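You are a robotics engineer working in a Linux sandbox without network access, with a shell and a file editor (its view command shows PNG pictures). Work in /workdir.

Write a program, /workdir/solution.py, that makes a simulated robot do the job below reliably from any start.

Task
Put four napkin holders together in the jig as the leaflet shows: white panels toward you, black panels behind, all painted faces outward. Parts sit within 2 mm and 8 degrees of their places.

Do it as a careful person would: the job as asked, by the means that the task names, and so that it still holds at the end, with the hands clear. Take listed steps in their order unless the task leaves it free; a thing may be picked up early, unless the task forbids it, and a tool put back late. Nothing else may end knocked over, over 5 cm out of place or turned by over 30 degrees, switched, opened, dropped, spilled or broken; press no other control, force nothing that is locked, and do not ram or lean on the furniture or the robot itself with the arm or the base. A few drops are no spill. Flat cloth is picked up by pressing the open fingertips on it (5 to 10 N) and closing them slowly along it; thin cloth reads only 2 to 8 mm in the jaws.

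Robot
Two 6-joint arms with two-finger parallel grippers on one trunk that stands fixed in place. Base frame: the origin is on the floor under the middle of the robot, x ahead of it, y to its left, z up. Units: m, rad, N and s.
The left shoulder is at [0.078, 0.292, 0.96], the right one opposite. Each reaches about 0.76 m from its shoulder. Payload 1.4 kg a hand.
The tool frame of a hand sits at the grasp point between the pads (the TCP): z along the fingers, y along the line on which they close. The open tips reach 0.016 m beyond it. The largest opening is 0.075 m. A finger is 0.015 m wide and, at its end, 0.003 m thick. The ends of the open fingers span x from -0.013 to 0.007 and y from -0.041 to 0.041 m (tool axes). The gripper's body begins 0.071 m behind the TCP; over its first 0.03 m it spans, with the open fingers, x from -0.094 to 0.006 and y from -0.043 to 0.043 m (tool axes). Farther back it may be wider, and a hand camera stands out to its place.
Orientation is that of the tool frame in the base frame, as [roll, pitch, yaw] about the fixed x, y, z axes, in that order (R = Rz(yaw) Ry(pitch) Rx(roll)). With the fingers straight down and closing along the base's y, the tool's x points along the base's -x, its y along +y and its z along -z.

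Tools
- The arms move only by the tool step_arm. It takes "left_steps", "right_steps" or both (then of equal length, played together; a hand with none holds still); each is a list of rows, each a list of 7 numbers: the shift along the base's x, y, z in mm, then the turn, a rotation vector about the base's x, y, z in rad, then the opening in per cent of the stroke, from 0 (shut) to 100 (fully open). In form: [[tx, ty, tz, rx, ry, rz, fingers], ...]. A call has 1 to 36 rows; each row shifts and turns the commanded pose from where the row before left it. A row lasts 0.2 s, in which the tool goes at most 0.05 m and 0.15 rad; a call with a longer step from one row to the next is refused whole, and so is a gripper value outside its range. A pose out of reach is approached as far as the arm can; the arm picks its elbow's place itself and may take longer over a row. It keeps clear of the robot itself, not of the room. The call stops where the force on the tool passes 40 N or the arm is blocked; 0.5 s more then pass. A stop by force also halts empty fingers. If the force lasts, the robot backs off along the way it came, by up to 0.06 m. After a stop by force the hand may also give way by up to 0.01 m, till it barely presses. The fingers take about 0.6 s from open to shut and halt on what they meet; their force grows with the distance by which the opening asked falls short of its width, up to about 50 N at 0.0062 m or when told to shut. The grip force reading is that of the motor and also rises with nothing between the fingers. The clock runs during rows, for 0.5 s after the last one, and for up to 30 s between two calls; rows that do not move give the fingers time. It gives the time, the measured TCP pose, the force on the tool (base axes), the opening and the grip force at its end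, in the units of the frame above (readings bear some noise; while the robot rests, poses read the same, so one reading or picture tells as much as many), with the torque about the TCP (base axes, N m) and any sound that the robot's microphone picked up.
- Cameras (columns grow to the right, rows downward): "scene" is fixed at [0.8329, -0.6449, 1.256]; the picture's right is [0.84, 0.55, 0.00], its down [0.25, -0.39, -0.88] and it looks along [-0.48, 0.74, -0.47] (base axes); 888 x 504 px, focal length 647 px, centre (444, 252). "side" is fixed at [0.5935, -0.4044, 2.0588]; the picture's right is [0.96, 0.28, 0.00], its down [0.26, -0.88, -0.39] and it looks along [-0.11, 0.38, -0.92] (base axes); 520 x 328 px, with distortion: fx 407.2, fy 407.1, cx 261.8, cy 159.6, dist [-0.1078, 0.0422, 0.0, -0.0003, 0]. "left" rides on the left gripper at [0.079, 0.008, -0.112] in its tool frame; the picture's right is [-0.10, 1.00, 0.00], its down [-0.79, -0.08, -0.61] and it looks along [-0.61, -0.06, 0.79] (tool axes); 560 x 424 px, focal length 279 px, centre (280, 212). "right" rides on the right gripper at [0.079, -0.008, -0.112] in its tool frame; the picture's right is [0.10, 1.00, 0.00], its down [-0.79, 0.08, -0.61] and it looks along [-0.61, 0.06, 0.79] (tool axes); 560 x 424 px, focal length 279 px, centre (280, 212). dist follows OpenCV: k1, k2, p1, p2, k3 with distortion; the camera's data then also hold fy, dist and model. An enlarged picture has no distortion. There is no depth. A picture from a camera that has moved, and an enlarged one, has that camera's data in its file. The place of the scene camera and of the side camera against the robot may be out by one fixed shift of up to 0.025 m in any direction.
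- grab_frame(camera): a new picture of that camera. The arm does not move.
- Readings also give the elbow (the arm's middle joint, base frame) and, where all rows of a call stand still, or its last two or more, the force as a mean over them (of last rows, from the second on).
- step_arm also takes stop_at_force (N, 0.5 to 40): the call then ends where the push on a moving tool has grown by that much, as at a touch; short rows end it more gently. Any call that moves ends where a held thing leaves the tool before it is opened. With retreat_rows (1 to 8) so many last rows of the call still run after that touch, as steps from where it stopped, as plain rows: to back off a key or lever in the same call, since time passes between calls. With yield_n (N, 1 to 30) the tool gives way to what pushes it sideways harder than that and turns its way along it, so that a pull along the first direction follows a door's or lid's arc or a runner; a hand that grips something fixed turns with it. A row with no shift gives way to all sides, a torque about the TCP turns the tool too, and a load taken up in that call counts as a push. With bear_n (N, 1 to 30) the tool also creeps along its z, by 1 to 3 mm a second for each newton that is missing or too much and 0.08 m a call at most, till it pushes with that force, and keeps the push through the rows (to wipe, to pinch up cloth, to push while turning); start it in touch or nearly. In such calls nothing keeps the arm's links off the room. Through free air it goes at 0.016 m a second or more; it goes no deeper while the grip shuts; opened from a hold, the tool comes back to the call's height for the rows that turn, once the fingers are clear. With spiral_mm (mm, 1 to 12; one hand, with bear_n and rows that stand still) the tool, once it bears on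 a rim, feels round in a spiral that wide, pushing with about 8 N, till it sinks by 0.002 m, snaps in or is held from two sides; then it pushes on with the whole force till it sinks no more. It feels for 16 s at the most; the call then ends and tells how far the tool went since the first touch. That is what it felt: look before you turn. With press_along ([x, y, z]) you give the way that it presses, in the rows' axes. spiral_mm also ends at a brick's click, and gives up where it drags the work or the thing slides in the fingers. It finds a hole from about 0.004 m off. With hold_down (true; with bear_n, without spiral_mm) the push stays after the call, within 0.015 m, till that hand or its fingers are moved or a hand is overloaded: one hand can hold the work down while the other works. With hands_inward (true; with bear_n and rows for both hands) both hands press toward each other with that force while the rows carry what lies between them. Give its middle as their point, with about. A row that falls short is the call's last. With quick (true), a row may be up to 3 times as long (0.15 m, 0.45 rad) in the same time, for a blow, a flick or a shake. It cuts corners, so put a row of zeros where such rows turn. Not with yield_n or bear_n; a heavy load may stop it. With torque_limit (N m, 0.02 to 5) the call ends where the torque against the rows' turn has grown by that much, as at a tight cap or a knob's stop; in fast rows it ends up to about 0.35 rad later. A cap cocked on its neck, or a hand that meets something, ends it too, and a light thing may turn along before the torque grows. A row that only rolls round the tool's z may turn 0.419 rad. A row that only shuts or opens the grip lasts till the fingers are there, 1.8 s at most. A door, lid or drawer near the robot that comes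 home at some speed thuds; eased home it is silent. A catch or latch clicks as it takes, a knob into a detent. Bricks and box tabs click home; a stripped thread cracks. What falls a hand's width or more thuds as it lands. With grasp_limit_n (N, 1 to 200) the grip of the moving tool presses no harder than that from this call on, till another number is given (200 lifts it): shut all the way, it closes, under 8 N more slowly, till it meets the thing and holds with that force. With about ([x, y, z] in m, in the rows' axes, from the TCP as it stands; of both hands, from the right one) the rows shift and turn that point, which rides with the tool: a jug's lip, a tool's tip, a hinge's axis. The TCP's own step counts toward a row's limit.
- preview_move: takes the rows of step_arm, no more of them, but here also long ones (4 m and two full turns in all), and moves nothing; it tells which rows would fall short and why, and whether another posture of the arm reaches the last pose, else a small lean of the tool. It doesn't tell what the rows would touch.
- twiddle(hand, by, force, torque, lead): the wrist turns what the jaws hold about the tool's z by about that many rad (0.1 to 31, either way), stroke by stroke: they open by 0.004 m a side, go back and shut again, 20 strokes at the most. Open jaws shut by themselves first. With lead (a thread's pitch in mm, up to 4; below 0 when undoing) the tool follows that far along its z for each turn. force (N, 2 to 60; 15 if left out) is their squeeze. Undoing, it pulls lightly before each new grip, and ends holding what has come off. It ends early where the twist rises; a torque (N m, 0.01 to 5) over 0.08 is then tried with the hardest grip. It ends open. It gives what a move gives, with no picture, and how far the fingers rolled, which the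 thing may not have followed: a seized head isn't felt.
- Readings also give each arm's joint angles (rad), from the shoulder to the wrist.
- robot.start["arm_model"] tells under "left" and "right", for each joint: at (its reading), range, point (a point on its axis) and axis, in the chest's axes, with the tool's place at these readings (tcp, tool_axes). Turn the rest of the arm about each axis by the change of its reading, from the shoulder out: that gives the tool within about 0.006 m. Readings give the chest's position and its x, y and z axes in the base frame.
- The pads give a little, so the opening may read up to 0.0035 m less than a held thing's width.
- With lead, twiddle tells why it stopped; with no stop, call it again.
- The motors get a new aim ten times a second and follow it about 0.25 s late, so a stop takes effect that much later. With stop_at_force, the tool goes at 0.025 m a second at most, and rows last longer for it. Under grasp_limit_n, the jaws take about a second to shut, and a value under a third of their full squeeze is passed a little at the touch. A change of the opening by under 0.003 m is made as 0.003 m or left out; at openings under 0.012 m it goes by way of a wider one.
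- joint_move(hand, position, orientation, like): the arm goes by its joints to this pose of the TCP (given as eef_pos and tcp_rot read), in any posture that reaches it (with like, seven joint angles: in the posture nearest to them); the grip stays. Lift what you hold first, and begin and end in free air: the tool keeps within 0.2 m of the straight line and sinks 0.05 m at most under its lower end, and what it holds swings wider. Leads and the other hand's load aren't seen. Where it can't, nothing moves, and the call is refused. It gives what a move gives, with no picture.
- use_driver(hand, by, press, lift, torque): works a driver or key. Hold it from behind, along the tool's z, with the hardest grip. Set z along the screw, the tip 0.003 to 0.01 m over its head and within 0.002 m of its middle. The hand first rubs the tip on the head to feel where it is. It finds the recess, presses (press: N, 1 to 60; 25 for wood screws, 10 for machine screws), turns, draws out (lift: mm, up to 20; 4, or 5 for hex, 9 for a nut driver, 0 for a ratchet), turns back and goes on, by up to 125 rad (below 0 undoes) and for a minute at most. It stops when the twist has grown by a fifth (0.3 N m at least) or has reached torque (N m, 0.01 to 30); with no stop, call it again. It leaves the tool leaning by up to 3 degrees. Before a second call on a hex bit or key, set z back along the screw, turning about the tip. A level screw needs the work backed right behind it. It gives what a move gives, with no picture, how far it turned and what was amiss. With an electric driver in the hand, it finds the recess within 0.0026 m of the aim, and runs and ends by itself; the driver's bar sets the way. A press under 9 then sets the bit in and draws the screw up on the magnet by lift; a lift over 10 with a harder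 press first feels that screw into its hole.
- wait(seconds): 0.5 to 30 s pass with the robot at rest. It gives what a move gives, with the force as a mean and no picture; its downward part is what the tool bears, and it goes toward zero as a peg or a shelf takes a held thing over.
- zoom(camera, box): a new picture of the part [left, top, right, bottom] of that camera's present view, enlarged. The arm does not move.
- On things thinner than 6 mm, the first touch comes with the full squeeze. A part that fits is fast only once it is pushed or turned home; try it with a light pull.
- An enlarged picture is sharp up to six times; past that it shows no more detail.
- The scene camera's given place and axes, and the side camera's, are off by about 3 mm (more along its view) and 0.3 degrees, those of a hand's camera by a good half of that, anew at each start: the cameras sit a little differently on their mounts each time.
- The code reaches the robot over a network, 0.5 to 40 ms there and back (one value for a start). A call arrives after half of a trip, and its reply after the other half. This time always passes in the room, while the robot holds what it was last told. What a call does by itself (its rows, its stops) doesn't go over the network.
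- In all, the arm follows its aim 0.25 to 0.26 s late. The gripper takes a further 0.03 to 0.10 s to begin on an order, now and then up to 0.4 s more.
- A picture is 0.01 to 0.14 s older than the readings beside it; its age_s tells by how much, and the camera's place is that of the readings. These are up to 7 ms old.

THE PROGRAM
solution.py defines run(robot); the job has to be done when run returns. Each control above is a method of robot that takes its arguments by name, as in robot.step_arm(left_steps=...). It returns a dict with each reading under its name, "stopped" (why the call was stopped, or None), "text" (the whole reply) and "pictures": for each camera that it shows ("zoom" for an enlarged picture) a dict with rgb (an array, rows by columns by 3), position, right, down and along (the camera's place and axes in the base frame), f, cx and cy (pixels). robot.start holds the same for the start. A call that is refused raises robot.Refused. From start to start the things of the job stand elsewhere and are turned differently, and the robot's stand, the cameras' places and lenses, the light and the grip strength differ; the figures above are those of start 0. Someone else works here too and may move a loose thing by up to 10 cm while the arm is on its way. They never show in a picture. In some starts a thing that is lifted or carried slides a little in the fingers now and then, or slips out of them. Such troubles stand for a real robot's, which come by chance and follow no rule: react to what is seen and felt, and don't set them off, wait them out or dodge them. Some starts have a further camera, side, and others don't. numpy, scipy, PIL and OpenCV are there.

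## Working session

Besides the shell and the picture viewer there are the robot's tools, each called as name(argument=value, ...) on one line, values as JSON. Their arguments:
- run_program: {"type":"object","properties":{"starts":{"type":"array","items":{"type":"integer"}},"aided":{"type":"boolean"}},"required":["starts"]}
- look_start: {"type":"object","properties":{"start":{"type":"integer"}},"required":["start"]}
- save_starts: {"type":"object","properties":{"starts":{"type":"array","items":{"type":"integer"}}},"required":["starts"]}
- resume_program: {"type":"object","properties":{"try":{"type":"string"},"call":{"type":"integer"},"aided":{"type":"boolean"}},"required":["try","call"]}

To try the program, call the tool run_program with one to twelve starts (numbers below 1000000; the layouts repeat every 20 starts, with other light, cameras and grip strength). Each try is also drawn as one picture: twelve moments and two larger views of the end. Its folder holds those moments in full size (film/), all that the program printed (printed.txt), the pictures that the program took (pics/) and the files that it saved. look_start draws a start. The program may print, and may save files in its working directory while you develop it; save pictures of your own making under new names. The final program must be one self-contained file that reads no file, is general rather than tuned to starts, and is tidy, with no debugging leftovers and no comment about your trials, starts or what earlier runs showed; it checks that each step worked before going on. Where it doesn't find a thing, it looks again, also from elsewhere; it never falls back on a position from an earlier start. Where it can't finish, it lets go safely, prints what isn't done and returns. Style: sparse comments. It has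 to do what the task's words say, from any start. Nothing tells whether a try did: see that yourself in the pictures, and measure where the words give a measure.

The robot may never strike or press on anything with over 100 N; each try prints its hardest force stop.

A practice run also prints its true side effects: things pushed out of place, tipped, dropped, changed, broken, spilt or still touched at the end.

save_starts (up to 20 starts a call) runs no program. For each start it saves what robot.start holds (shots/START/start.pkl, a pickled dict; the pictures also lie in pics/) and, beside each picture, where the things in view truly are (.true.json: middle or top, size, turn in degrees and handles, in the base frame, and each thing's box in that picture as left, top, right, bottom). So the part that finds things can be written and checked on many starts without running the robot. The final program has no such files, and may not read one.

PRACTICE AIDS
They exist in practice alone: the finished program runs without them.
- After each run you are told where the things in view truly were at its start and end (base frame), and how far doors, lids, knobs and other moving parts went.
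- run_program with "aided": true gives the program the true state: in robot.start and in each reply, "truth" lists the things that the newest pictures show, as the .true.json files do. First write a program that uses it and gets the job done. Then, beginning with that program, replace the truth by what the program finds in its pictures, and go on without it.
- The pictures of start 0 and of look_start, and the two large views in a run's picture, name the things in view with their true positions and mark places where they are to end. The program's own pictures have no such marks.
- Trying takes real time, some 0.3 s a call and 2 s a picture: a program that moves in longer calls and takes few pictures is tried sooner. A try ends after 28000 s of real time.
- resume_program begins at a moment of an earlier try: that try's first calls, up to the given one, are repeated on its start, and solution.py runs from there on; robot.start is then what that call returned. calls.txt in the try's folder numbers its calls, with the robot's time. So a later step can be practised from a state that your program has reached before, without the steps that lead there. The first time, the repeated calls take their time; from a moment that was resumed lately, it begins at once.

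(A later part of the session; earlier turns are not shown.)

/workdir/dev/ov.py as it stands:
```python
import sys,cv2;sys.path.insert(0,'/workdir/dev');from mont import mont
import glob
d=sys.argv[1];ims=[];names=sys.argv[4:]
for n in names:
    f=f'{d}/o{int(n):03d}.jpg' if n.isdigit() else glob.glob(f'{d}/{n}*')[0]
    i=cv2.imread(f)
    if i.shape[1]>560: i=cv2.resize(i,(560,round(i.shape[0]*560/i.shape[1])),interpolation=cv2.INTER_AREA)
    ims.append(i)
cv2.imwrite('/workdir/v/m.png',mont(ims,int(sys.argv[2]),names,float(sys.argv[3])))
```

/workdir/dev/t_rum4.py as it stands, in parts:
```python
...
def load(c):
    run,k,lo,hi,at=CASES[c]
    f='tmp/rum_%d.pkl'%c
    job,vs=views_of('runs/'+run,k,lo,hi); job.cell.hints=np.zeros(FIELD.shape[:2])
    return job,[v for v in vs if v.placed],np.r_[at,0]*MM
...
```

```bash
cd /workdir && sed -n '/ c72 CHOOSE/,/ c103 CHOOSE/p' runs/042_start142/log.txt | grep -v "CHECKPOINT\| cam " | cut -c1-200 | head -70; ls runs/042_start142/film | head -20; ls runs/042*
```

```text
 199.9 c72 CHOOSE base [430.07 -41.94  17.3   15.48   8.77 121.46] [np.float64(41.5)] None
 199.9 c72 DRAG base
 199.9 c72    STROKE right push [404.54  11.38  30.41 -94.78  80.26  -9.4 ] [ 43.78 -71.69  -0.  ] to [ 445.05 -105.15    5.5    -0.     -0.     86.88]
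 219.8 c74   r 51 cmd [  26.7  111.8  -92.5  -73.3 -111.8  100.4] got [  27.8  103.7 -103.5  -73.6  -92.1  120.8] F [-6. -8.  1.] open 0.0 
 219.8 c76   fit base ['r76z'] 0.94 282 moved [-1.99 -7.12  1.3   0.42  1.19  0.05] at [428.08 -49.07  18.61  17.     9.03 121.44] o085
 219.8 c76   fit base ['r76z'] 0.94 282 moved [-0.15 -0.11  0.14  0.14 -0.16 -0.01] at [428.43 -48.45  18.    16.91   8.79 121.47] o086
 219.8 c76 CHOOSE base [428.43 -48.45  18.    16.91   8.79 121.47] [np.float64(41.1)] None
 219.8 c76 DRAG base
 219.8 c76    STROKE right push [ 450.6  -111.79   16.71  -27.25  142.81   52.73] [-24.99  40.98   0.  ] to [412.3  -13.57  20.66 -16.22 -11.48 108.5 ]
 232.6 c77   r 15 cmd [ 54.1 -76.5  -8.1  25.6  29.7 -23.1] got [ 47.9 -76.   -8.   23.5  28.9 -26.6] F [-4. -3. -1.] open 0.0 
 236.1 c78   r 15 cmd [-13.4 -39.8 -18.5  23.4  35.9  -9. ] got [-14.5 -39.1 -12.7  22.8  36.2 -13.6] F [ 7.  4. -2.] open 0.0 
 236.1 c80   fit base ['r80z'] 0.82 295 moved [ 2.3   5.71  2.23 -0.22 -1.74 -0.4 ] at [430.72 -42.74  20.22  14.94   7.94 121.23] o088
 236.1 c80   fit base ['r80z'] 0.69 234 moved [ 0.6  -3.45  0.09  0.17 -0.5  -0.37] at [436.47 -36.53  16.57  14.53   7.41 120.93] o089
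 236.1 c80 CHOOSE base [436.47 -36.53  16.57  14.53   7.41 120.93] [np.float64(41.6)] None
 236.1 c80 DRAG base
 236.1 c80    STROKE right push [403.59  12.95  31.53 -90.43  82.32 -13.89] [ 43.09 -72.11  -0.  ] to [ 463.16 -104.57    5.5    -0.      0.    102.69]
 248.6 c81   r 25 cmd [  3.7  55.1  54.4 -49.4 -62.8  25. ] got [  9.4  49.6  44.  -46.6 -60.5  36.5] F [-2. -3. -1.] open 0.0 
 250.4 c82   r 6 cmd [-45.9  63.6 -29.2   2.2  -4.    5.5] got [-44.7  62.6 -27.    2.5  -4.5   5.8] F [1. 2. 0.] open 0.0 
 251.3 c83   r 2 cmd [-0.4 -0.5 -4.2 -0.3  0.5 -0. ] got [-0.1 -0.5 -5.8 -0.3  0.2  0. ] F [1. 1. 0.] open 0.0 
 251.3 c85   fit base ['r85z'] 0.76 220 moved [-6.15 -2.95 -0.64 -0.08  0.58  0.32] at [430.32 -39.47  15.93  15.09   7.89 121.18] o091
 251.3 c85   fit base ['r85z'] 0.63 184 moved [ 0.98 -1.14 -0.16 -0.24  0.34  0.22] at [429.31 -43.02  18.01  15.31   8.37 121.34] o092
 251.3 c85 CHOOSE base [429.31 -43.02  18.01  15.31   8.37 121.34] [np.float64(40.3)] None
 251.3 c85 DRAG base
 251.3 c85    STROKE right push [397.97   6.74  30.06 -98.51  80.18   6.41] [ 43.61 -71.79  -0.  ] to [ 456.62 -110.87    5.5     0.      0.    103.28]
 263.5 c86   r 10 cmd [-13.9  -0.1  -0.    4.1  10.9  13.7] got [-15.8  -0.3  -3.2   4.5  12.8  12.4] F [-4. -4.  1.] open 0.0 
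 264.5 c87   r 2 cmd [-0.3  0.3  1.9  0.6 -0.2 -0.2] got [-1.2  1.5  0.5  0.6 -0.1 -0.4] F [ 1.  2. -0.] open 0.0 
 264.5 c89   fit base ['r89z'] 0.91 337 moved [-0.36 -9.09 -0.27  0.38  1.33  0.71] at [428.95 -52.1   17.74  16.93   8.86 121.95] o094
 264.5 c89   fit base ['r89z'] 0.91 338 moved [-0.01 -0.06  0.06  0.05 -0.01  0.01] at [428.94 -52.17  17.8   16.95   8.81 121.97] o095
 264.5 c89 CHOOSE base [428.94 -52.17  17.8   16.95   8.81 121.97] [np.float64(45.4)] None
 264.5 c89 DRAG base
 264.5 c89    STROKE right push [386.54  -5.42  30.51 -77.13 106.36  10.76] [ 44.36 -71.33  -0.  ] to [ 469.9  -116.16    5.5    -0.      0.    123.32]
 275.9 c90   r 11 cmd [ -9.9  -9.   -0.    8.1  15.8 -20.3] got [-10.7 -10.6   6.4   7.2  13.9 -21.7] F [ 2.  1. -0.] open 0.0 
 276.8 c91   r 2 cmd [-1.3  0.4 -4.2 -0.7  0.5 -0.2] got [-1.3  0.5 -3.2 -0.7  0.1 -0.5] F [2. 3. 0.] open 0.0 
 276.8 c93   fit base ['r93z'] 0.89 257 moved [-1.72  1.32  3.96  0.43 -0.44  0.6 ] at [427.22 -50.85  21.76  16.72   8.2  122.67] o097
 276.8 c93   fit base ['r93z'] 0.73 190 moved [ 1.43 -6.45  0.1   0.16 -0.51 -0.36] at [435.18 -52.14  17.86  16.28   7.68 122.39] o098
 276.8 c93 CHOOSE base [435.18 -52.14  17.86  16.28   7.68 122.39] [np.float64(40.4)] None
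 276.8 c93 DRAG base
 276.8 c93    STROKE right push [379.65 -42.89  31.14  76.22 146.94  51.15] [29.8  20.19 -0.  ] to [446.9  -47.25   7.01   2.75   3.07  96.34]
 289.2 c94   r 16 cmd [-25.9 -24.    2.5  22.3  38.7 -30.7] got [-31.2 -25.1   2.8  19.5  37.2 -35.8] F [ 3.  3. -1.] open 0.0 
 293.5 c95   r 19 cmd [ 18.7 -16.3  -1.3  29.   40.3 -55. ] got [ 20.9 -10.1  -3.6  23.8  36.9 -60.1] F [ 2.  3. -0.] open 0.0 
 294.5 c96   r 2 cmd [ 0.1 -1.4  0.2  0.2 -0.2  0.1] got [ 0.9 -1.7  0.4  0.2 -0.1 -0. ] F [ 5.  4. -1.] open 0.0 
 294.5 c98   fit base ['r98z'] 0.27 24 moved [ 0.83 -3.39  0.07 -0.85  0.96  0.37] at [436.01 -55.53  17.93  16.81   9.2  122.53] o100
 294.5 c98   fit base ['r98z'] 0.79 81 moved [-6.39  9.11  1.14 -1.28 -0.28 -0.92] at [428.78 -43.03  19.    15.24   8.72 121.36] o101
 294.5 c98   fit base ['r98z'] 0.68 70 moved [-0.13  0.37  0.02  0.03 -0.05 -0.07] at [430.21 -42.8   17.53  15.2    8.64 121.3 ] o102
 294.5 c98 CHOOSE base [430.21 -42.8   17.53  15.2    8.64 121.3 ] [np.float64(40.3)] None
 294.5 c98 DRAG base
 294.5 c98    STROKE right push [398.57   6.01  30.75 -99.67  77.93  -1.73] [ 43.58 -71.81  -0.  ] to [ 457.5  -110.67    5.5    -0.     -0.    103.28]
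 308.1 c99   r 21 cmd [ 20.9  -6.4  17.7 -32.8 -59.6  68.7] got [ 18.  -10.3  18.6 -27.9 -54.1  74.8] F [-3. -4. -0.] open 0.0 
 312.5 c100   r 19 cmd [  2.   50.3 -12.4 -28.5 -47.   31.1] got [  6.   49.  -16.6 -26.  -44.9  37.6] F [-1. -1.  1.] open 0.0 
 313.4 c101   r 2 cmd [-0.3  0.6 -1.4  0.3 -0.1 -0.1] got [ 0.6  0.5 -2.9  0.4 -0.1  0. ] F [ 3.  4. -1.] open 0.0 
 313.4 c103   fit base ['r103z'] 0.93 297 moved [-1.37 -7.31  1.67  0.7   1.28  0.32] at [428.83 -50.12  19.19  16.97   8.72 121.57] o104
 313.4 c103   fit base ['r103z'] 0.93 290 moved [-0.35  0.06  0.24  0.3  -0.35 -0.09] at [429.23 -48.68  18.18  16.78   8.18 121.56] o105
 313.4 c103 CHOOSE base [429.23 -48.68  18.18  16.78   8.18 121.56] [np.float64(45.3)] None
00_0s.png
01_27s.png
02_50s.png
03_94s.png
04_132s.png
05_192s.png
06_233s.png
07_308s.png
08_364s.png
09_431s.png
10_474s.png
11_545s.png
runs/042_start142:
calls.txt
f0014.pkl
f0015.pkl
f0016.pkl
f0025.pkl
f0026.pkl
f0029.pkl
f0030.pkl
f0031.pkl
f0032.pkl
f0033.pkl
f0034.pkl
f0035.pkl
f0036.pkl
f0037.pkl
f0038.pkl
f0040.pkl
f0041.pkl
f0042.pkl
f0043.pkl
f0044.pkl
f0045.pkl
f0046.pkl
f0047.pkl
f0048.pkl
f0050.pkl
f0051.pkl
f0053.pkl
f0054.pkl
f0056.pkl
f0057.pkl
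f0059.pkl
f0060.pkl
f0062.pkl
f0063.pkl
f0065.pkl
f0066.pkl
f0067.pkl
f0068.pkl
f0069.pkl
f0070.pkl
f0071.pkl
f0072.pkl
f0075.pkl
f0076.pkl
f0077.pkl
f0078.pkl
f0079.pkl
f0080.pkl
f0081.pkl
f0082.pkl
f0083.pkl
f0085.pkl
f0086.pkl
f0088.pkl
f0089.pkl
f0091.pkl
f0092.pkl
f0094.pkl
f0095.pkl
f0097.pkl
f0098.pkl
f0100.pkl
f0101.pkl
f0102.pkl
f0104.pkl
f0105.pkl
f0107.pkl
f0108.pkl
f0109.pkl
f0110.pkl
f0111.pkl
f0114.pkl
f0115.pkl
f0116.pkl
f0117.pkl
f0118.pkl
f0119.pkl
f0120.pkl
f0121.pkl
f0122.pkl
f0124.pkl
f0125.pkl
f0126.pkl
f0127.pkl
f0128.pkl
f0129.pkl
f0130.pkl
f0131.pkl
f0134.pkl
f0135.pkl
f0136.pkl
f0137.pkl
f0138.pkl
f0139.pkl
f0140.pkl
f0141.pkl
f0142.pkl
f0144.pkl
f0145.pkl
f0146.pkl
f0147.pkl
f0152.pkl
f0153.pkl
f0154.pkl
f0155.pkl
f0156.pkl
f0157.pkl
f0158.pkl
f0159.pkl
f0161.pkl
f0162.pkl
f0163.pkl
f0166.pkl
f0167.pkl
f0168.pkl
f0169.pkl
f0170.pkl
f0171.pkl
f0172.pkl
f0173.pkl
f0174.pkl
f0176.pkl
f0177.pkl
f0178.pkl
f0179.pkl
f0182.pkl
f0183.pkl
f0184.pkl
f0185.pkl
f0186.pkl
f0187.pkl
f0188.pkl
f0189.pkl
f0191.pkl
f0192.pkl
f0193.pkl
f0194.pkl
f0197.pkl
f0198.pkl
f0199.pkl
f0200.pkl
f0201.pkl
f0202.pkl
f0203.pkl
f0204.pkl
f0206.pkl
f0207.pkl
f0208.pkl
f0209.pkl
f0210.pkl
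f0211.pkl
film
film.png
k0026.pkl
k0033.pkl
k0037.pkl
k0041.pkl
k0046.pkl
k0051.pkl
k0072.pkl
k0076.pkl
k0080.pkl
k0085.pkl
k0089.pkl
k0093.pkl
k0098.pkl
k0103.pkl
k0120.pkl
k0141.pkl
k0155.pkl
k0171.pkl
k0187.pkl
k0202.pkl
log.txt
o001.jpg
o002.jpg
o003.jpg
o004.jpg
o005.jpg
o006.jpg
o007.jpg
o008.jpg
o009.jpg
o010.jpg
o011.jpg
o012.jpg
o013.jpg
o014.jpg
o015.jpg
o016.jpg
o017.jpg
o018.jpg
o019.jpg
o020.jpg
o021.jpg
o022.jpg
o023.jpg
o024.jpg
o025.jpg
o026.jpg
o027.jpg
o028.jpg
o029.jpg
o030.jpg
o031.jpg
o032.jpg
o033.jpg
o034.jpg
o035.jpg
o036.jpg
o037.jpg
o038.jpg
o039.jpg
o040.jpg
o041.jpg
o042.jpg
o043.jpg
o044.jpg
o045.jpg
o046.jpg
o047.jpg
o048.jpg
o049.jpg
o050.jpg
o051.jpg
o052.jpg
o053.jpg
o054.jpg
o055.jpg
o056.jpg
o057.jpg
o058.jpg
o059.jpg
o060.jpg
o061.jpg
o062.jpg
o063.jpg
o064.jpg
o065.jpg
o066.jpg
o067.jpg
o068.jpg
o069.jpg
o070.jpg
o071.jpg
o072.jpg
o073.jpg
o074.jpg
o075.jpg
o076.jpg
o077.jpg
o078.jpg
o079.jpg
o080.jpg
o081.jpg
o082.jpg
o083.jpg
o084.jpg
o085.jpg
o086.jpg
o087.jpg
o088.jpg
o089.jpg
o090.jpg
o091.jpg
o092.jpg
o093.jpg
o094.jpg
o095.jpg
o096.jpg
o097.jpg
o098.jpg
o099.jpg
o100.jpg
o101.jpg
o102.jpg
o103.jpg
o104.jpg
o105.jpg
o106.jpg
o107.jpg
o108.jpg
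o109.jpg
o110.jpg
o111.jpg
o112.jpg
o113.jpg
o114.jpg
o115.jpg
o116.jpg
o117.jpg
o118.jpg
o119.jpg
o120.jpg
o121.jpg
o122.jpg
o123.jpg
o124.jpg
o125.jpg
o126.jpg
o127.jpg
o128.jpg
o129.jpg
o130.jpg
o131.jpg
o132.jpg
o133.jpg
o134.jpg
o135.jpg
o136.jpg
o137.jpg
o138.jpg
o139.jpg
o140.jpg
o141.jpg
o142.jpg
o143.jpg
o144.jpg
o145.jpg
o146.jpg
o147.jpg
o148.jpg
o149.jpg
o150.jpg
o151.jpg
o152.jpg
o153.jpg
o154.jpg
o155.jpg
o156.jpg
o157.jpg
o158.jpg
o159.jpg
o160.jpg
o161.jpg
o162.jpg
o163.jpg
o164.jpg
o165.jpg
o166.jpg
o167.jpg
o168.jpg
o169.jpg
o170.jpg
o171.jpg
o172.jpg
o173.jpg
o174.jpg
o175.jpg
o176.jpg
o177.jpg
o178.jpg
o179.jpg
o180.jpg
o181.jpg
o182.jpg
o183.jpg
o184.jpg
o185.jpg
o186.jpg
o187.jpg
o188.jpg
o189.jpg
o190.jpg
o191.jpg
o192.jpg
o193.jpg
o194.jpg
o195.jpg
o196.jpg
o197.jpg
o198.jpg
o199.jpg
o200.jpg
o201.jpg
o202.jpg
o203.jpg
o204.jpg
o205.jpg
o206.jpg
o207.jpg
o208.jpg
o209.jpg
o210.jpg
o211.jpg
pics
printed.txt
solution.py

runs/042_start148:
calls.txt
f0007.pkl
f0008.pkl
f0009.pkl
f0010.pkl
f0011.pkl
f0012.pkl
f0019.pkl
f0020.pkl
f0021.pkl
f0022.pkl
f0024.pkl
f0025.pkl
f0026.pkl
f0027.pkl
f0036.pkl
f0037.pkl
f0038.pkl
f0039.pkl
f0042.pkl
f0043.pkl
f0044.pkl
f0045.pkl
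f0046.pkl
f0047.pkl
f0048.pkl
f0050.pkl
f0051.pkl
f0052.pkl
f0053.pkl
f0054.pkl
f0055.pkl
f0056.pkl
f0057.pkl
f0058.pkl
f0060.pkl
f0061.pkl
f0062.pkl
f0063.pkl
f0064.pkl
f0065.pkl
f0066.pkl
f0067.pkl
film
film.png
k0027.pkl
k0047.pkl
log.txt
o001.jpg
o002.jpg
o003.jpg
o004.jpg
o005.jpg
o006.jpg
o007.jpg
o008.jpg
o009.jpg
o010.jpg
o011.jpg
o012.jpg
o013.jpg
o014.jpg
o015.jpg
o016.jpg
o017.jpg
o018.jpg
o019.jpg
o020.jpg
o021.jpg
o022.jpg
o023.jpg
o024.jpg
o025.jpg
o026.jpg
o027.jpg
o028.jpg
o029.jpg
o030.jpg
o031.jpg
o032.jpg
o033.jpg
o034.jpg
o035.jpg
o036.jpg
o037.jpg
o038.jpg
o039.jpg
o040.jpg
o041.jpg
o042.jpg
o043.jpg
o044.jpg
o045.jpg
o046.jpg
o047.jpg
o048.jpg
o049.jpg
o050.jpg
o051.jpg
o052.jpg
o053.jpg
o054.jpg
o055.jpg
o056.jpg
o057.jpg
o058.jpg
o059.jpg
o060.jpg
o061.jpg
o062.jpg
o063.jpg
o064.jpg
o065.jpg
o066.jpg
o067.jpg
o068.jpg
o069.jpg
pics
printed.txt
solution.py

runs/042_start151:
calls.txt
f0007.pkl
f0008.pkl
f0009.pkl
f0016.pkl
f0017.pkl
f0019.pkl
f0020.pkl
f0021.pkl
f0022.pkl
f0031.pkl
f0032.pkl
f0033.pkl
f0034.pkl
f0037.pkl
f0038.pkl
f0039.pkl
f0040.pkl
f0041.pkl
f0042.pkl
f0043.pkl
f0045.pkl
f0046.pkl
f0047.pkl
f0048.pkl
f0049.pkl
f0050.pkl
f0051.pkl
f0053.pkl
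f0054.pkl
f0055.pkl
f0056.pkl
f0057.pkl
f0058.pkl
f0059.pkl
f0062.pkl
f0065.pkl
f0068.pkl
f0071.pkl
f0074.pkl
f0077.pkl
f0080.pkl
f0083.pkl
f0086.pkl
f0089.pkl
f0092.pkl
f0096.pkl
f0097.pkl
f0098.pkl
f0099.pkl
f0100.pkl
f0102.pkl
f0103.pkl
f0104.pkl
f0105.pkl
f0106.pkl
f0107.pkl
f0109.pkl
f0110.pkl
f0111.pkl
f0112.pkl
f0113.pkl
f0115.pkl
f0116.pkl
f0117.pkl
f0118.pkl
f0119.pkl
f0120.pkl
f0121.pkl
f0122.pkl
f0123.pkl
f0125.pkl
f0126.pkl
f0127.pkl
f0128.pkl
f0129.pkl
f0130.pkl
f0132.pkl
f0133.pkl
f0136.pkl
f0137.pkl
f0138.pkl
f0139.pkl
f0140.pkl
f0141.pkl
f0142.pkl
f0143.pkl
f0144.pkl
f0146.pkl
f0147.pkl
f0148.pkl
f0149.pkl
f0152.pkl
f0153.pkl
f0154.pkl
f0155.pkl
f0156.pkl
f0157.pkl
f0158.pkl
f0159.pkl
f0160.pkl
f0162.pkl
f0163.pkl
f0164.pkl
f0165.pkl
f0166.pkl
f0169.pkl
f0170.pkl
f0171.pkl
f0172.pkl
f0173.pkl
f0174.pkl
f0175.pkl
f0176.pkl
f0178.pkl
f0179.pkl
f0180.pkl
f0181.pkl
f0182.pkl
f0183.pkl
f0184.pkl
f0185.pkl
f0186.pkl
f0188.pkl
f0189.pkl
f0190.pkl
f0191.pkl
f0194.pkl
f0195.pkl
f0196.pkl
f0197.pkl
f0198.pkl
f0199.pkl
f0200.pkl
f0201.pkl
f0203.pkl
f0204.pkl
f0206.pkl
f0207.pkl
f0208.pkl
f0211.pkl
f0212.pkl
f0213.pkl
f0214.pkl
f0215.pkl
f0216.pkl
f0217.pkl
f0218.pkl
f0219.pkl
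f0221.pkl
f0222.pkl
f0223.pkl
f0224.pkl
f0225.pkl
f0226.pkl
f0229.pkl
f0230.pkl
f0231.pkl
f0232.pkl
f0233.pkl
f0234.pkl
f0235.pkl
f0236.pkl
f0237.pkl
f0239.pkl
f0240.pkl
f0241.pkl
f0242.pkl
f0245.pkl
f0246.pkl
f0247.pkl
f0248.pkl
f0249.pkl
f0250.pkl
f0251.pkl
f0252.pkl
f0253.pkl
f0255.pkl
f0256.pkl
f0257.pkl
f0258.pkl
f0259.pkl
film
film.png
k0045.pkl
k0065.pkl
k0073.pkl
k0090.pkl
k0112.pkl
k0126.pkl
k0130.pkl
k0142.pkl
k0162.pkl
k0175.pkl
k0188.pkl
log.txt
o001.jpg
o002.jpg
o003.jpg
o004.jpg
o005.jpg
o006.jpg
o007.jpg
o008.jpg
o009.jpg
o010.jpg
o011.jpg
o012.jpg
o013.jpg
o014.jpg
o015.jpg
o016.jpg
o017.jpg
o018.jpg
o019.jpg
o020.jpg
o021.jpg
o022.jpg
o023.jpg
o024.jpg
o025.jpg
o026.jpg
o027.jpg
o028.jpg
o029.jpg
o030.jpg
o031.jpg
o032.jpg
o033.jpg
o034.jpg
o035.jpg
o036.jpg
o037.jpg
o038.jpg
o039.jpg
o040.jpg
o041.jpg
o042.jpg
o043.jpg
o044.jpg
o045.jpg
o046.jpg
o047.jpg
o048.jpg
o049.jpg
o050.jpg
o051.jpg
o052.jpg
o053.jpg
o054.jpg
o055.jpg
o056.jpg
o057.jpg
o058.jpg
o059.jpg
o060.jpg
o061.jpg
o062.jpg
o063.jpg
o064.jpg
o065.jpg
o066.jpg
o067.jpg
o068.jpg
o069.jpg
o070.jpg
o071.jpg
o072.jpg
o073.jpg
o074.jpg
o075.jpg
o076.jpg
o077.jpg
o078.jpg
o079.jpg
o080.jpg
o081.jpg
o082.jpg
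o083.jpg
o084.jpg
o085.jpg
o086.jpg
o087.jpg
o088.jpg
o089.jpg
o090.jpg
o091.jpg
o092.jpg
o093.jpg
o094.jpg
o095.jpg
o096.jpg
o097.jpg
o098.jpg
o099.jpg
o100.jpg
o101.jpg
o102.jpg
o103.jpg
o104.jpg
o105.jpg
o106.jpg
o107.jpg
o108.jpg
o109.jpg
o110.jpg
o111.jpg
o112.jpg
o113.jpg
o114.jpg
o115.jpg
o116.jpg
o117.jpg
o118.jpg
o119.jpg
o120.jpg
o121.jpg
o122.jpg
o123.jpg
o124.jpg
o125.jpg
o126.jpg
o127.jpg
o128.jpg
o129.jpg
o130.jpg
o131.jpg
o132.jpg
o133.jpg
o134.jpg
o135.jpg
o136.jpg
o137.jpg
o138.jpg
o139.jpg
o140.jpg
o141.jpg
o142.jpg
o143.jpg
o144.jpg
o145.jpg
o146.jpg
o147.jpg
o148.jpg
o149.jpg
o150.jpg
o151.jpg
o152.jpg
o153.jpg
o154.jpg
o155.jpg
o156.jpg
o157.jpg
o158.jpg
o159.jpg
o160.jpg
o161.jpg
o162.jpg
o163.jpg
o164.jpg
o165.jpg
o166.jpg
o167.jpg
o168.jpg
o169.jpg
o170.jpg
o171.jpg
o172.jpg
o173.jpg
o174.jpg
o175.jpg
o176.jpg
o177.jpg
o178.jpg
o179.jpg
o180.jpg
o181.jpg
o182.jpg
o183.jpg
o184.jpg
o185.jpg
o186.jpg
o187.jpg
o188.jpg
o189.jpg
o190.jpg
o191.jpg
o192.jpg
o193.jpg
o194.jpg
o195.jpg
o196.jpg
o197.jpg
o198.jpg
o199.jpg
o200.jpg
o201.jpg
o202.jpg
o203.jpg
o204.jpg
o205.jpg
o206.jpg
o207.jpg
o208.jpg
o209.jpg
o210.jpg
o211.jpg
o212.jpg
o213.jpg
o214.jpg
o215.jpg
o216.jpg
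o217.jpg
o218.jpg
o219.jpg
o220.jpg
o221.jpg
o222.jpg
o223.jpg
o224.jpg
o225.jpg
o226.jpg
o227.jpg
o228.jpg
o229.jpg
o230.jpg
o231.jpg
o232.jpg
o233.jpg
o234.jpg
o235.jpg
o236.jpg
o237.jpg
o238.jpg
o239.jpg
o240.jpg
o241.jpg
o242.jpg
o243.jpg
o244.jpg
o245.jpg
o246.jpg
o247.jpg
o248.jpg
o249.jpg
o250.jpg
o251.jpg
o252.jpg
o253.jpg
o254.jpg
o255.jpg
o256.jpg
o257.jpg
o258.jpg
o259.jpg
o260.jpg
o261.jpg
o262.jpg
pics
printed.txt
solution.py

runs/042_start152:
calls.txt
f0007.pkl
f0008.pkl
f0009.pkl
f0010.pkl
f0011.pkl
f0018.pkl
f0019.pkl
f0020.pkl
f0021.pkl
f0023.pkl
f0024.pkl
f0033.pkl
f0034.pkl
f0037.pkl
f0038.pkl
f0039.pkl
f0040.pkl
f0041.pkl
f0043.pkl
f0044.pkl
f0045.pkl
f0046.pkl
f0047.pkl
f0048.pkl
f0049.pkl
f0051.pkl
f0052.pkl
f0053.pkl
f0054.pkl
f0055.pkl
f0056.pkl
f0057.pkl
f0058.pkl
f0059.pkl
f0061.pkl
f0062.pkl
f0063.pkl
f0064.pkl
f0067.pkl
f0068.pkl
f0069.pkl
f0070.pkl
f0071.pkl
f0072.pkl
f0073.pkl
f0074.pkl
f0076.pkl
f0077.pkl
f0079.pkl
f0080.pkl
f0082.pkl
f0083.pkl
f0084.pkl
f0085.pkl
f0086.pkl
f0087.pkl
film
film.png
k0033.pkl
k0050.pkl
k0056.pkl
k0061.pkl
k0075.pkl
log.txt
o001.jpg
o002.jpg
o003.jpg
o004.jpg
o005.jpg
o006.jpg
o007.jpg
o008.jpg
o009.jpg
o010.jpg
o011.jpg
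o012.jpg
o013.jpg
o014.jpg
o015.jpg
o016.jpg
o017.jpg
o018.jpg
o019.jpg
o020.jpg
o021.jpg
o022.jpg
o023.jpg
o024.jpg
o025.jpg
o026.jpg
o027.jpg
o028.jpg
o029.jpg
o030.jpg
o031.jpg
o032.jpg
o033.jpg
o034.jpg
o035.jpg
o036.jpg
o037.jpg
o038.jpg
o039.jpg
o040.jpg
o041.jpg
o042.jpg
o043.jpg
o044.jpg
o045.jpg
o046.jpg
o047.jpg
o048.jpg
o049.jpg
o050.jpg
o051.jpg
o052.jpg
o053.jpg
o054.jpg
o055.jpg
o056.jpg
o057.jpg
o058.jpg
o059.jpg
o060.jpg
o061.jpg
o062.jpg
o063.jpg
o064.jpg
o065.jpg
o066.jpg
o067.jpg
o068.jpg
o069.jpg
o070.jpg
o071.jpg
o072.jpg
o073.jpg
o074.jpg
o075.jpg
o076.jpg
o077.jpg
o078.jpg
o079.jpg
o080.jpg
o081.jpg
o082.jpg
o083.jpg
o084.jpg
o085.jpg
o086.jpg
o087.jpg
o088.jpg
o089.jpg
o090.jpg
o091.jpg
pics
printed.txt
solution.py

runs/042_start154:
calls.txt
f0007.pkl
f0008.pkl
f0009.pkl
f0010.pkl
f0011.pkl
f0012.pkl
f0013.pkl
f0014.pkl
f0015.pkl
f0016.pkl
f0023.pkl
f0024.pkl
f0025.pkl
f0026.pkl
f0028.pkl
f0029.pkl
f0030.pkl
f0031.pkl
f0040.pkl
f0041.pkl
f0042.pkl
f0043.pkl
f0048.pkl
f0049.pkl
f0050.pkl
f0051.pkl
f0052.pkl
f0053.pkl
f0054.pkl
f0056.pkl
f0057.pkl
f0058.pkl
f0059.pkl
f0060.pkl
f0061.pkl
f0062.pkl
f0063.pkl
f0064.pkl
f0066.pkl
f0067.pkl
f0068.pkl
f0069.pkl
f0071.pkl
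f0072.pkl
f0075.pkl
f0076.pkl
f0077.pkl
f0078.pkl
f0079.pkl
f0080.pkl
f0081.pkl
f0082.pkl
f0084.pkl
f0085.pkl
f0087.pkl
f0088.pkl
f0089.pkl
f0090.pkl
f0091.pkl
f0094.pkl
f0095.pkl
f0096.pkl
f0097.pkl
f0098.pkl
f0099.pkl
f0100.pkl
f0101.pkl
f0102.pkl
f0104.pkl
f0105.pkl
f0106.pkl
f0107.pkl
f0110.pkl
f0111.pkl
f0112.pkl
f0113.pkl
f0114.pkl
f0115.pkl
f0116.pkl
f0117.pkl
f0118.pkl
f0120.pkl
f0121.pkl
f0122.pkl
f0125.pkl
f0126.pkl
f0127.pkl
f0128.pkl
f0129.pkl
f0130.pkl
f0131.pkl
f0132.pkl
f0133.pkl
f0135.pkl
f0136.pkl
f0137.pkl
f0138.pkl
f0139.pkl
f0140.pkl
film
film.png
k0023.pkl
k0036.pkl
k0045.pkl
k0050.pkl
k0067.pkl
k0082.pkl
k0095.pkl
k0110.pkl
log.txt
o001.jpg
o002.jpg
o003.jpg
o004.jpg
o005.jpg
o006.jpg
o007.jpg
o008.jpg
o009.jpg
o010.jpg
o011.jpg
o012.jpg
o013.jpg
o014.jpg
o015.jpg
o016.jpg
o017.jpg
o018.jpg
o019.jpg
o020.jpg
o021.jpg
o022.jpg
o023.jpg
o024.jpg
o025.jpg
o026.jpg
o027.jpg
o028.jpg
o029.jpg
o030.jpg
o031.jpg
o032.jpg
o033.jpg
o034.jpg
o035.jpg
o036.jpg
o037.jpg
o038.jpg
o039.jpg
o040.jpg
o041.jpg
o042.jpg
o043.jpg
o044.jpg
o045.jpg
o046.jpg
o047.jpg
o048.jpg
o049.jpg
o050.jpg
o051.jpg
o052.jpg
o053.jpg
o054.jpg
o055.jpg
o056.jpg
o057.jpg
o058.jpg
o059.jpg
o060.jpg
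o061.jpg
o062.jpg
o063.jpg
o064.jpg
o065.jpg
o066.jpg
o067.jpg
o068.jpg
o069.jpg
o070.jpg
o071.jpg
o072.jpg
o073.jpg
o074.jpg
o075.jpg
o076.jpg
o077.jpg
o078.jpg
o079.jpg
o080.jpg
o081.jpg
o082.jpg
o083.jpg
o084.jpg
o085.jpg
o086.jpg
o087.jpg
o088.jpg
o089.jpg
o090.jpg
o091.jpg
o092.jpg
o093.jpg
o094.jpg
o095.jpg
o096.jpg
o097.jpg
o098.jpg
o099.jpg
o100.jpg
o101.jpg
o102.jpg
o103.jpg
o104.jpg
o105.jpg
o106.jpg
o107.jpg
o108.jpg
o109.jpg
o110.jpg
o111.jpg
o112.jpg
o113.jpg
o114.jpg
o115.jpg
o116.jpg
o117.jpg
o118.jpg
o119.jpg
o120.jpg
o121.jpg
o122.jpg
o123.jpg
o124.jpg
o125.jpg
o126.jpg
o127.jpg
o128.jpg
o129.jpg
o130.jpg
o131.jpg
o132.jpg
o133.jpg
o134.jpg
o135.jpg
o136.jpg
o137.jpg
o138.jpg
o139.jpg
o140.jpg
o141.jpg
o142.jpg
o143.jpg
o144.jpg
pics
printed.txt
solution.py

runs/042_start155:
calls.txt
f0007.pkl
f0008.pkl
f0009.pkl
f0010.pkl
f0011.pkl
f0018.pkl
f0019.pkl
f0020.pkl
f0021.pkl
f0022.pkl
f0024.pkl
f0025.pkl
f0026.pkl
f0027.pkl
f0036.pkl
f0037.pkl
f0038.pkl
f0039.pkl
f0042.pkl
f0043.pkl
f0044.pkl
f0045.pkl
f0046.pkl
f0047.pkl
f0048.pkl
f0049.pkl
f0051.pkl
f0052.pkl
f0053.pkl
f0054.pkl
f0055.pkl
f0056.pkl
f0057.pkl
f0058.pkl
f0059.pkl
f0061.pkl
f0062.pkl
f0064.pkl
f0065.pkl
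f0066.pkl
f0067.pkl
f0068.pkl
f0069.pkl
f0070.pkl
f0071.pkl
f0072.pkl
f0076.pkl
f0077.pkl
f0078.pkl
f0079.pkl
f0080.pkl
f0081.pkl
f0082.pkl
f0083.pkl
f0084.pkl
f0086.pkl
f0087.pkl
f0088.pkl
f0089.pkl
f0090.pkl
f0091.pkl
f0092.pkl
f0093.pkl
f0094.pkl
f0095.pkl
film
film.png
k0022.pkl
k0027.pkl
k0050.pkl
k0073.pkl
log.txt
o001.jpg
o002.jpg
o003.jpg
o004.jpg
o005.jpg
o006.jpg
o007.jpg
o008.jpg
o009.jpg
o010.jpg
o011.jpg
o012.jpg
o013.jpg
o014.jpg
o015.jpg
o016.jpg
o017.jpg
o018.jpg
o019.jpg
o020.jpg
o021.jpg
o022.jpg
o023.jpg
o024.jpg
o025.jpg
o026.jpg
o027.jpg
o028.jpg
o029.jpg
o030.jpg
o031.jpg
o032.jpg
o033.jpg
o034.jpg
o035.jpg
o036.jpg
o037.jpg
o038.jpg
o039.jpg
o040.jpg
o041.jpg
o042.jpg
o043.jpg
o044.jpg
o045.jpg
o046.jpg
o047.jpg
o048.jpg
o049.jpg
o050.jpg
o051.jpg
o052.jpg
o053.jpg
o054.jpg
o055.jpg
o056.jpg
o057.jpg
o058.jpg
o059.jpg
o060.jpg
o061.jpg
o062.jpg
o063.jpg
o064.jpg
o065.jpg
o066.jpg
o067.jpg
o068.jpg
o069.jpg
o070.jpg
o071.jpg
o072.jpg
o073.jpg
o074.jpg
o075.jpg
o076.jpg
o077.jpg
o078.jpg
o079.jpg
o080.jpg
o081.jpg
o082.jpg
o083.jpg
o084.jpg
o085.jpg
o086.jpg
o087.jpg
o088.jpg
o089.jpg
o090.jpg
o091.jpg
o092.jpg
o093.jpg
o094.jpg
o095.jpg
o096.jpg
o097.jpg
pics
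printed.txt
solution.py

runs/042_start157:
calls.txt
f0014.pkl
f0015.pkl
f0016.pkl
f0025.pkl
f0026.pkl
f0029.pkl
f0030.pkl
f0031.pkl
f0032.pkl
f0033.pkl
f0034.pkl
f0035.pkl
f0036.pkl
f0038.pkl
f0039.pkl
f0040.pkl
f0041.pkl
f0042.pkl
f0043.pkl
f0044.pkl
f0045.pkl
f0046.pkl
f0048.pkl
f0049.pkl
f0050.pkl
f0051.pkl
f0052.pkl
f0053.pkl
f0054.pkl
f0055.pkl
f0056.pkl
film
film.png
k0024.pkl
k0048.pkl
log.txt
o001.jpg
o002.jpg
o003.jpg
o004.jpg
o005.jpg
o006.jpg
o007.jpg
o008.jpg
o009.jpg
o010.jpg
o011.jpg
o012.jpg
o013.jpg
o014.jpg
o015.jpg
o016.jpg
o017.jpg
o018.jpg
o019.jpg
o020.jpg
o021.jpg
o022.jpg
o023.jpg
o024.jpg
o025.jpg
o026.jpg
o027.jpg
o028.jpg
o029.jpg
o030.jpg
o031.jpg
o032.jpg
o033.jpg
o034.jpg
o035.jpg
o036.jpg
o037.jpg
o038.jpg
o039.jpg
o040.jpg
o041.jpg
o042.jpg
o043.jpg
o044.jpg
o045.jpg
o046.jpg
o047.jpg
o048.jpg
o049.jpg
o050.jpg
o051.jpg
o052.jpg
o053.jpg
o054.jpg
o055.jpg
o056.jpg
o057.jpg
o058.jpg
o059.jpg
pics
printed.txt
solution.py

runs/042_start159:
calls.txt
f0007.pkl
f0008.pkl
f0009.pkl
f0010.pkl
f0011.pkl
f0012.pkl
f0013.pkl
f0020.pkl
f0021.pkl
f0022.pkl
f0023.pkl
f0025.pkl
f0026.pkl
f0027.pkl
f0028.pkl
f0029.pkl
f0030.pkl
f0031.pkl
f0040.pkl
f0041.pkl
f0042.pkl
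f0043.pkl
f0046.pkl
f0047.pkl
f0048.pkl
f0049.pkl
f0050.pkl
f0051.pkl
f0052.pkl
f0054.pkl
f0055.pkl
f0056.pkl
f0057.pkl
f0058.pkl
f0059.pkl
f0060.pkl
f0061.pkl
f0062.pkl
f0064.pkl
f0065.pkl
f0066.pkl
f0067.pkl
f0068.pkl
f0069.pkl
f0072.pkl
f0073.pkl
f0074.pkl
f0075.pkl
f0076.pkl
f0077.pkl
f0078.pkl
f0079.pkl
f0080.pkl
f0082.pkl
f0083.pkl
f0084.pkl
f0087.pkl
f0088.pkl
f0089.pkl
f0090.pkl
f0091.pkl
f0092.pkl
f0093.pkl
f0094.pkl
f0095.pkl
f0097.pkl
f0098.pkl
f0099.pkl
f0100.pkl
f0101.pkl
f0102.pkl
f0105.pkl
f0106.pkl
f0107.pkl
f0108.pkl
f0109.pkl
f0110.pkl
f0111.pkl
f0112.pkl
f0113.pkl
f0115.pkl
f0116.pkl
f0117.pkl
f0118.pkl
f0119.pkl
f0120.pkl
f0123.pkl
f0124.pkl
f0125.pkl
f0126.pkl
f0127.pkl
f0128.pkl
f0129.pkl
f0130.pkl
f0131.pkl
f0133.pkl
f0134.pkl
f0135.pkl
f0136.pkl
f0137.pkl
f0140.pkl
f0141.pkl
f0142.pkl
f0143.pkl
f0144.pkl
f0145.pkl
f0146.pkl
f0147.pkl
f0148.pkl
f0150.pkl
f0151.pkl
f0152.pkl
f0155.pkl
f0156.pkl
f0157.pkl
f0158.pkl
f0159.pkl
f0160.pkl
f0161.pkl
f0162.pkl
f0163.pkl
f0165.pkl
f0166.pkl
f0167.pkl
f0168.pkl
f0171.pkl
f0172.pkl
f0173.pkl
f0174.pkl
f0175.pkl
f0176.pkl
f0177.pkl
f0178.pkl
f0179.pkl
f0181.pkl
f0182.pkl
f0183.pkl
f0184.pkl
f0185.pkl
film
film.png
k0027.pkl
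k0050.pkl
k0064.pkl
k0083.pkl
k0101.pkl
k0116.pkl
k0129.pkl
k0144.pkl
k0156.pkl
log.txt
o001.jpg
o002.jpg
o003.jpg
o004.jpg
o005.jpg
o006.jpg
o007.jpg
o008.jpg
o009.jpg
o010.jpg
o011.jpg
o012.jpg
o013.jpg
o014.jpg
o015.jpg
o016.jpg
o017.jpg
o018.jpg
o019.jpg
o020.jpg
o021.jpg
o022.jpg
o023.jpg
o024.jpg
o025.jpg
o026.jpg
o027.jpg
o028.jpg
o029.jpg
o030.jpg
o031.jpg
o032.jpg
o033.jpg
o034.jpg
o035.jpg
o036.jpg
o037.jpg
o038.jpg
o039.jpg
o040.jpg
o041.jpg
o042.jpg
o043.jpg
o044.jpg
o045.jpg
o046.jpg
o047.jpg
o048.jpg
o049.jpg
o050.jpg
o051.jpg
o052.jpg
o053.jpg
o054.jpg
o055.jpg
o056.jpg
o057.jpg
o058.jpg
o059.jpg
o060.jpg
o061.jpg
o062.jpg
o063.jpg
o064.jpg
o065.jpg
o066.jpg
o067.jpg
o068.jpg
o069.jpg
o070.jpg
o071.jpg
o072.jpg
o073.jpg
o074.jpg
o075.jpg
o076.jpg
o077.jpg
o078.jpg
o079.jpg
o080.jpg
o081.jpg
o082.jpg
o083.jpg
o084.jpg
o085.jpg
o086.jpg
o087.jpg
o088.jpg
o089.jpg
o090.jpg
o091.jpg
o092.jpg
o093.jpg
o094.jpg
o095.jpg
o096.jpg
o097.jpg
o098.jpg
o099.jpg
o100.jpg
o101.jpg
o102.jpg
o103.jpg
o104.jpg
o105.jpg
o106.jpg
o107.jpg
o108.jpg
o109.jpg
o110.jpg
o111.jpg
o112.jpg
o113.jpg
o114.jpg
o115.jpg
o116.jpg
o117.jpg
o118.jpg
o119.jpg
o120.jpg
o121.jpg
o122.jpg
o123.jpg
o124.jpg
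o125.jpg
o126.jpg
o127.jpg
o128.jpg
o129.jpg
o130.jpg
o131.jpg
o132.jpg
o133.jpg
o134.jpg
o135.jpg
o136.jpg
o137.jpg
o138.jpg
o139.jpg
o140.jpg
o141.jpg
o142.jpg
o143.jpg
o144.jpg
o145.jpg
o146.jpg
o147.jpg
o148.jpg
o149.jpg
o150.jpg
o151.jpg
o152.jpg
o153.jpg
o154.jpg
o155.jpg
o156.jpg
o157.jpg
o158.jpg
o159.jpg
o160.jpg
o161.jpg
o162.jpg
o163.jpg
o164.jpg
o165.jpg
o166.jpg
o167.jpg
o168.jpg
o169.jpg
o170.jpg
o171.jpg
o172.jpg
o173.jpg
o174.jpg
o175.jpg
o176.jpg
o177.jpg
o178.jpg
o179.jpg
o180.jpg
o181.jpg
o182.jpg
o183.jpg
o184.jpg
o185.jpg
o186.jpg
o187.jpg
o188.jpg
o189.jpg
pics
printed.txt
solution.py
```

```bash
cd /workdir && sed -n '/ c72 CHOOSE/,/ c141 CHOOSE/p' runs/042_start142/log.txt | grep " cam \|STOP\|SETB" | cut -c1-150 | head -30; python3 dev/ov.py runs/042_start142 3 1 84 85 87 88 93 94
```

```text
 219.8 c75   cam r75 0.93 219 [ 3.96 -1.77  3.31  0.42 -0.25 -0.57] o084
 236.1 c79   cam r79 0.94 84 [-4.94  8.81  1.48 -0.31  0.   -0.06] o087
 251.3 c84   cam r84 0.93 244 [ 3.81 -2.42  3.28 -0.38 -0.04 -0.08] o090
 264.5 c88   cam r88 0.83 185 [ 1.5  -1.73  0.3  -0.04  0.1  -0.28] o093
 276.8 c92   cam r92 0.93 235 [ 1.92 -0.5  -0.05  0.02  0.05  0.24] o096
 294.5 c97   cam r97 0.81 181 [-1.66  5.16 -0.58 -0.1  -0.15  0.23] o099
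 313.4 c102   cam r102 0.90 199 [ 3.14 -1.42  1.16  0.46 -0.2  -0.64] o103
 325.6 c106   cam r106 0.96 188 [-1.18  1.4   0.83 -0.21 -0.18  0.03] o106
 329.3 c110   STOP stopped in row 3 (right hand): the force on the tool passed its limit at 40 N (the readings are from after the stop); the commanded
 330.8 c112   STOP stopped in row 2 (right hand): the force on the tool passed its limit at 40 N (the readings are from after the stop); the commanded
 337.9 c116   cam s116 0.80 265 [ 0.68 -5.06 -4.69  0.13 -0.12  0.2 ] o112
 348.0 c120   cam r120 0.78 125 [-2.6   4.1  -0.57  0.37 -0.06  0.29] o113
 365.6 c123   cam r123 0.99 232 [ 2.87 -2.14  1.76 -0.08  0.01 -0.22] o123
 380.0 c139   cam s139 0.82 249 [-0.61 -5.37 -5.17  0.11 -0.12  0.16] o132
 386.3 c141   cam r141 0.77 75 [-2.7   5.68 -1.46  0.05 -0.06  0.23] o133
```

View /workdir/v/m.png

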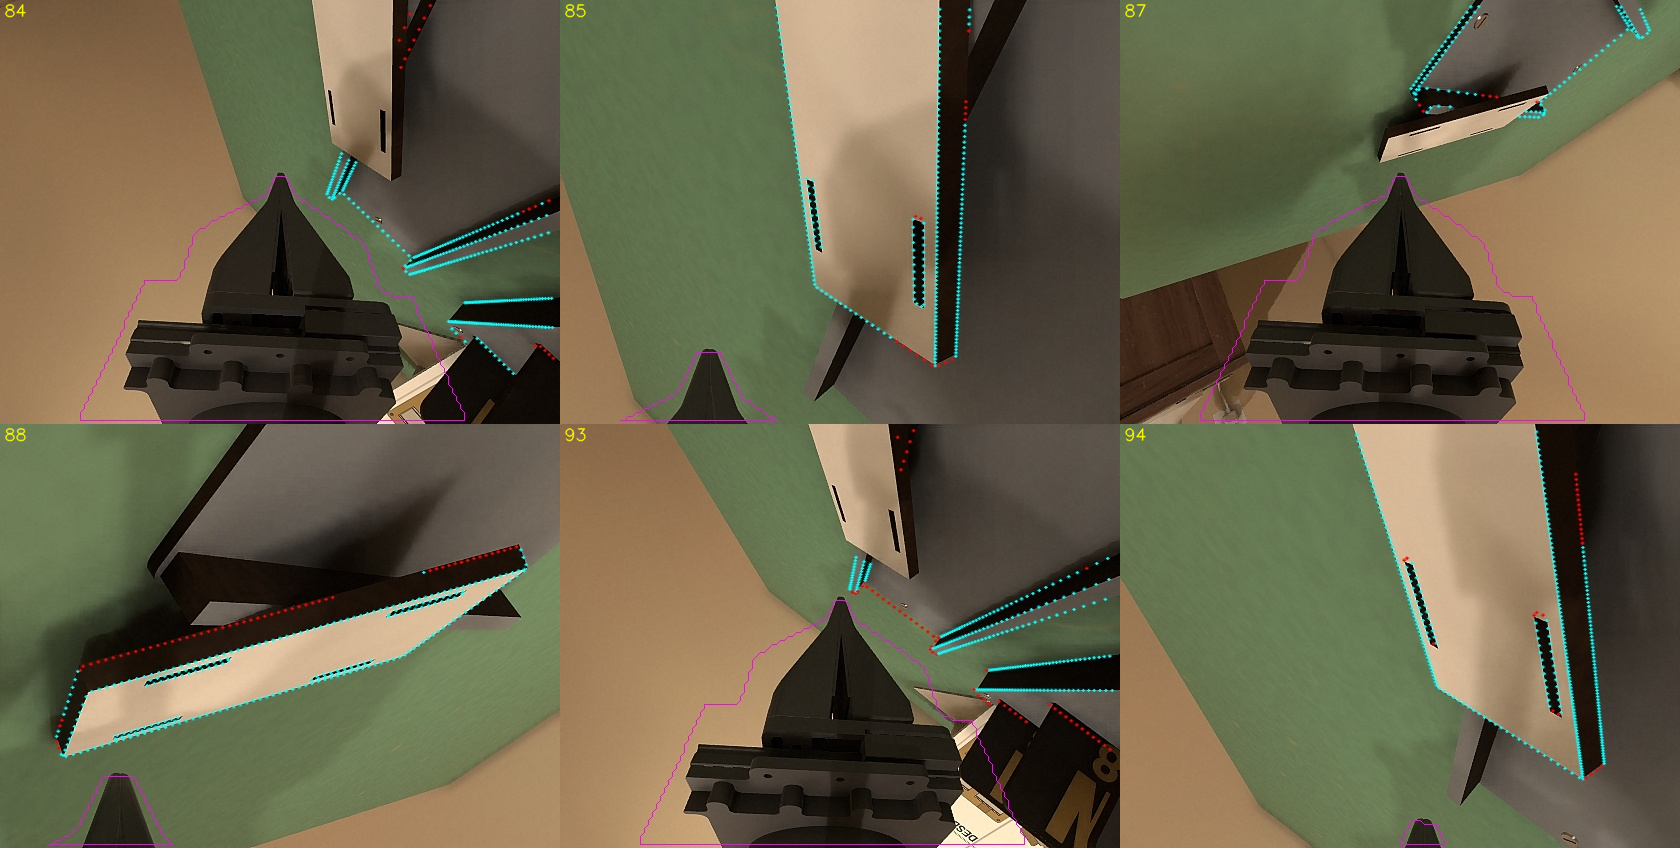

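```bash
cd /workdir && python3 - <<'E'
import json,glob
f=sorted(glob.glob('shots/2/pics/*scene*.true.json'))[0]
d=json.load(open(f))
L=d if isinstance(d,list) else d.get('things',d)
for t in L:
    if 'panel' not in str(t.get('name','')): print({k:v for k,v in t.items() if k!='box'})
E
cat runs/042_start142/printed.txt | cut -c1-600; cat dev/t_top.py | head -30
```

```text
{'name': 'white base', 'centre': [0.437, 0.162, 0.759], 'size': [0.1, 0.05, 0.006], 'yaw': -116.0, 'tilt': 0, 'foot_top_z': [0.756, 0.762]}
{'name': 'white base', 'centre': [0.354, 0.347, 0.743], 'size': [0.1, 0.05, 0.006], 'yaw': -23.0, 'tilt': 0, 'foot_top_z': [0.74, 0.745]}
{'name': 'white base', 'centre': [0.559, -0.26, 0.743], 'size': [0.1, 0.05, 0.006], 'yaw': -125.0, 'tilt': 0, 'foot_top_z': [0.74, 0.745]}
{'name': 'white base', 'centre': [0.72, -0.305, 0.756], 'size': [0.1, 0.05, 0.006], 'yaw': -87.0, 'tilt': 14, 'foot_top_z': [0.74, 0.772]}
{'name': 'leaflet', 'centre': [0.688, 0.185, 0.873], 'size': [0.42, 0.193, 0.265], 'yaw': -52.0, 'tilt': 0, 'foot_top_z': [0.74, 1.005]}
GOT
cpu 180 setbacks: [] [[426.0, -72.0, 19.0, 13], [423.0, -71.0, 19.0, 16], [429.0, -69.0, 18.0, 14], [425.0, -80.0, 19.0, 14], [430.0, -73.0, 14.0, 15], [424.0, -72.0, 19.0, 14], [430.0, -42.0, 17.0, 15], [428.0, -48.0, 18.0, 16], [436.0, -37.0, 17.0, 13], [429.0, -43.0, 18.0, 14], [429.0, -52.0, 18.0, 16], [435.0, -52.0, 18.0, 15], [430.0, -43.0, 18.0, 14], [429.0, -49.0, 18.0, 15], [430.0, -42.0, 18.0, 14], [453.0, -55.0, 14.0, 12], [463.0, -48.0, 13.0, 3], [462.0, -31.0, 7.0, 2], [469.0, -131.0, 5.0, 0], [357.0, -166.0, 7.0, 2]]
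import sys; ARG=sys.argv[1:]; sys.argv=sys.argv[:1]
exec(open('dev/mock.py').read().split("if __name__")[0])
def top(cell,part,marks=(),S=2.0,c=(0.39,-0.01),W=520,H=640):
    im=np.full((H,W,3),235,np.uint8)
    px=lambda p:np.rint(np.stack([(p[...,0]-c[0])*1000*S+W/2,H/2-(p[...,1]-c[1])*1000*S],-1)).astype(np.int32)
    for b in cell.scene():
        for s in b.solids:
            P=carry(b.T,s.corners); h=cv2.convexHull(px(P)); col=(0,0,220) if b is part else (90,90,90)
            cv2.polylines(im,[h],True,col,1,cv2.LINE_AA)
    for p in carry(part.top,np.array([(1,1,0),(-1,1,0),(-1,-1,0),(1,-1,0)])*part.half): cv2.putText(im,'%.0f'%(p[2]*1e3),tuple(px(p)),0,.5,(200,0,0),1,cv2.LINE_AA)
    for a in cell.arms:
        r=(cell.rig.floor()@a.root)[:3,3]
        for d in(.6,.65,.7,.75):
            t=np.linspace(0,6.3,600); cv2.polylines(im,[px(r+d*np.c_[np.cos(t),np.sin(t),0*t])],False,(0,170,0),1,cv2.LINE_AA)
    for a,b in marks: cv2.arrowedLine(im,tuple(px(a)),tuple(px(b)),(255,0,255),2,cv2.LINE_AA)
    return im
if __name__=='__main__':
  ims=[]
  for s in map(int,ARG):
    job=setup(s,s); cell=job.cell; p=max(cell.loose('base'),key=lambda p:p.T[0,3]); im=top(cell,p); cv2.putText(im,str(s),(10,30),0,1,(0,0,0),2); ims.append(im)
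  cv2.imwrite('v/m.png',np.vstack([np.hstack(ims[:3]),np.hstack(ims[3:6])]))
```

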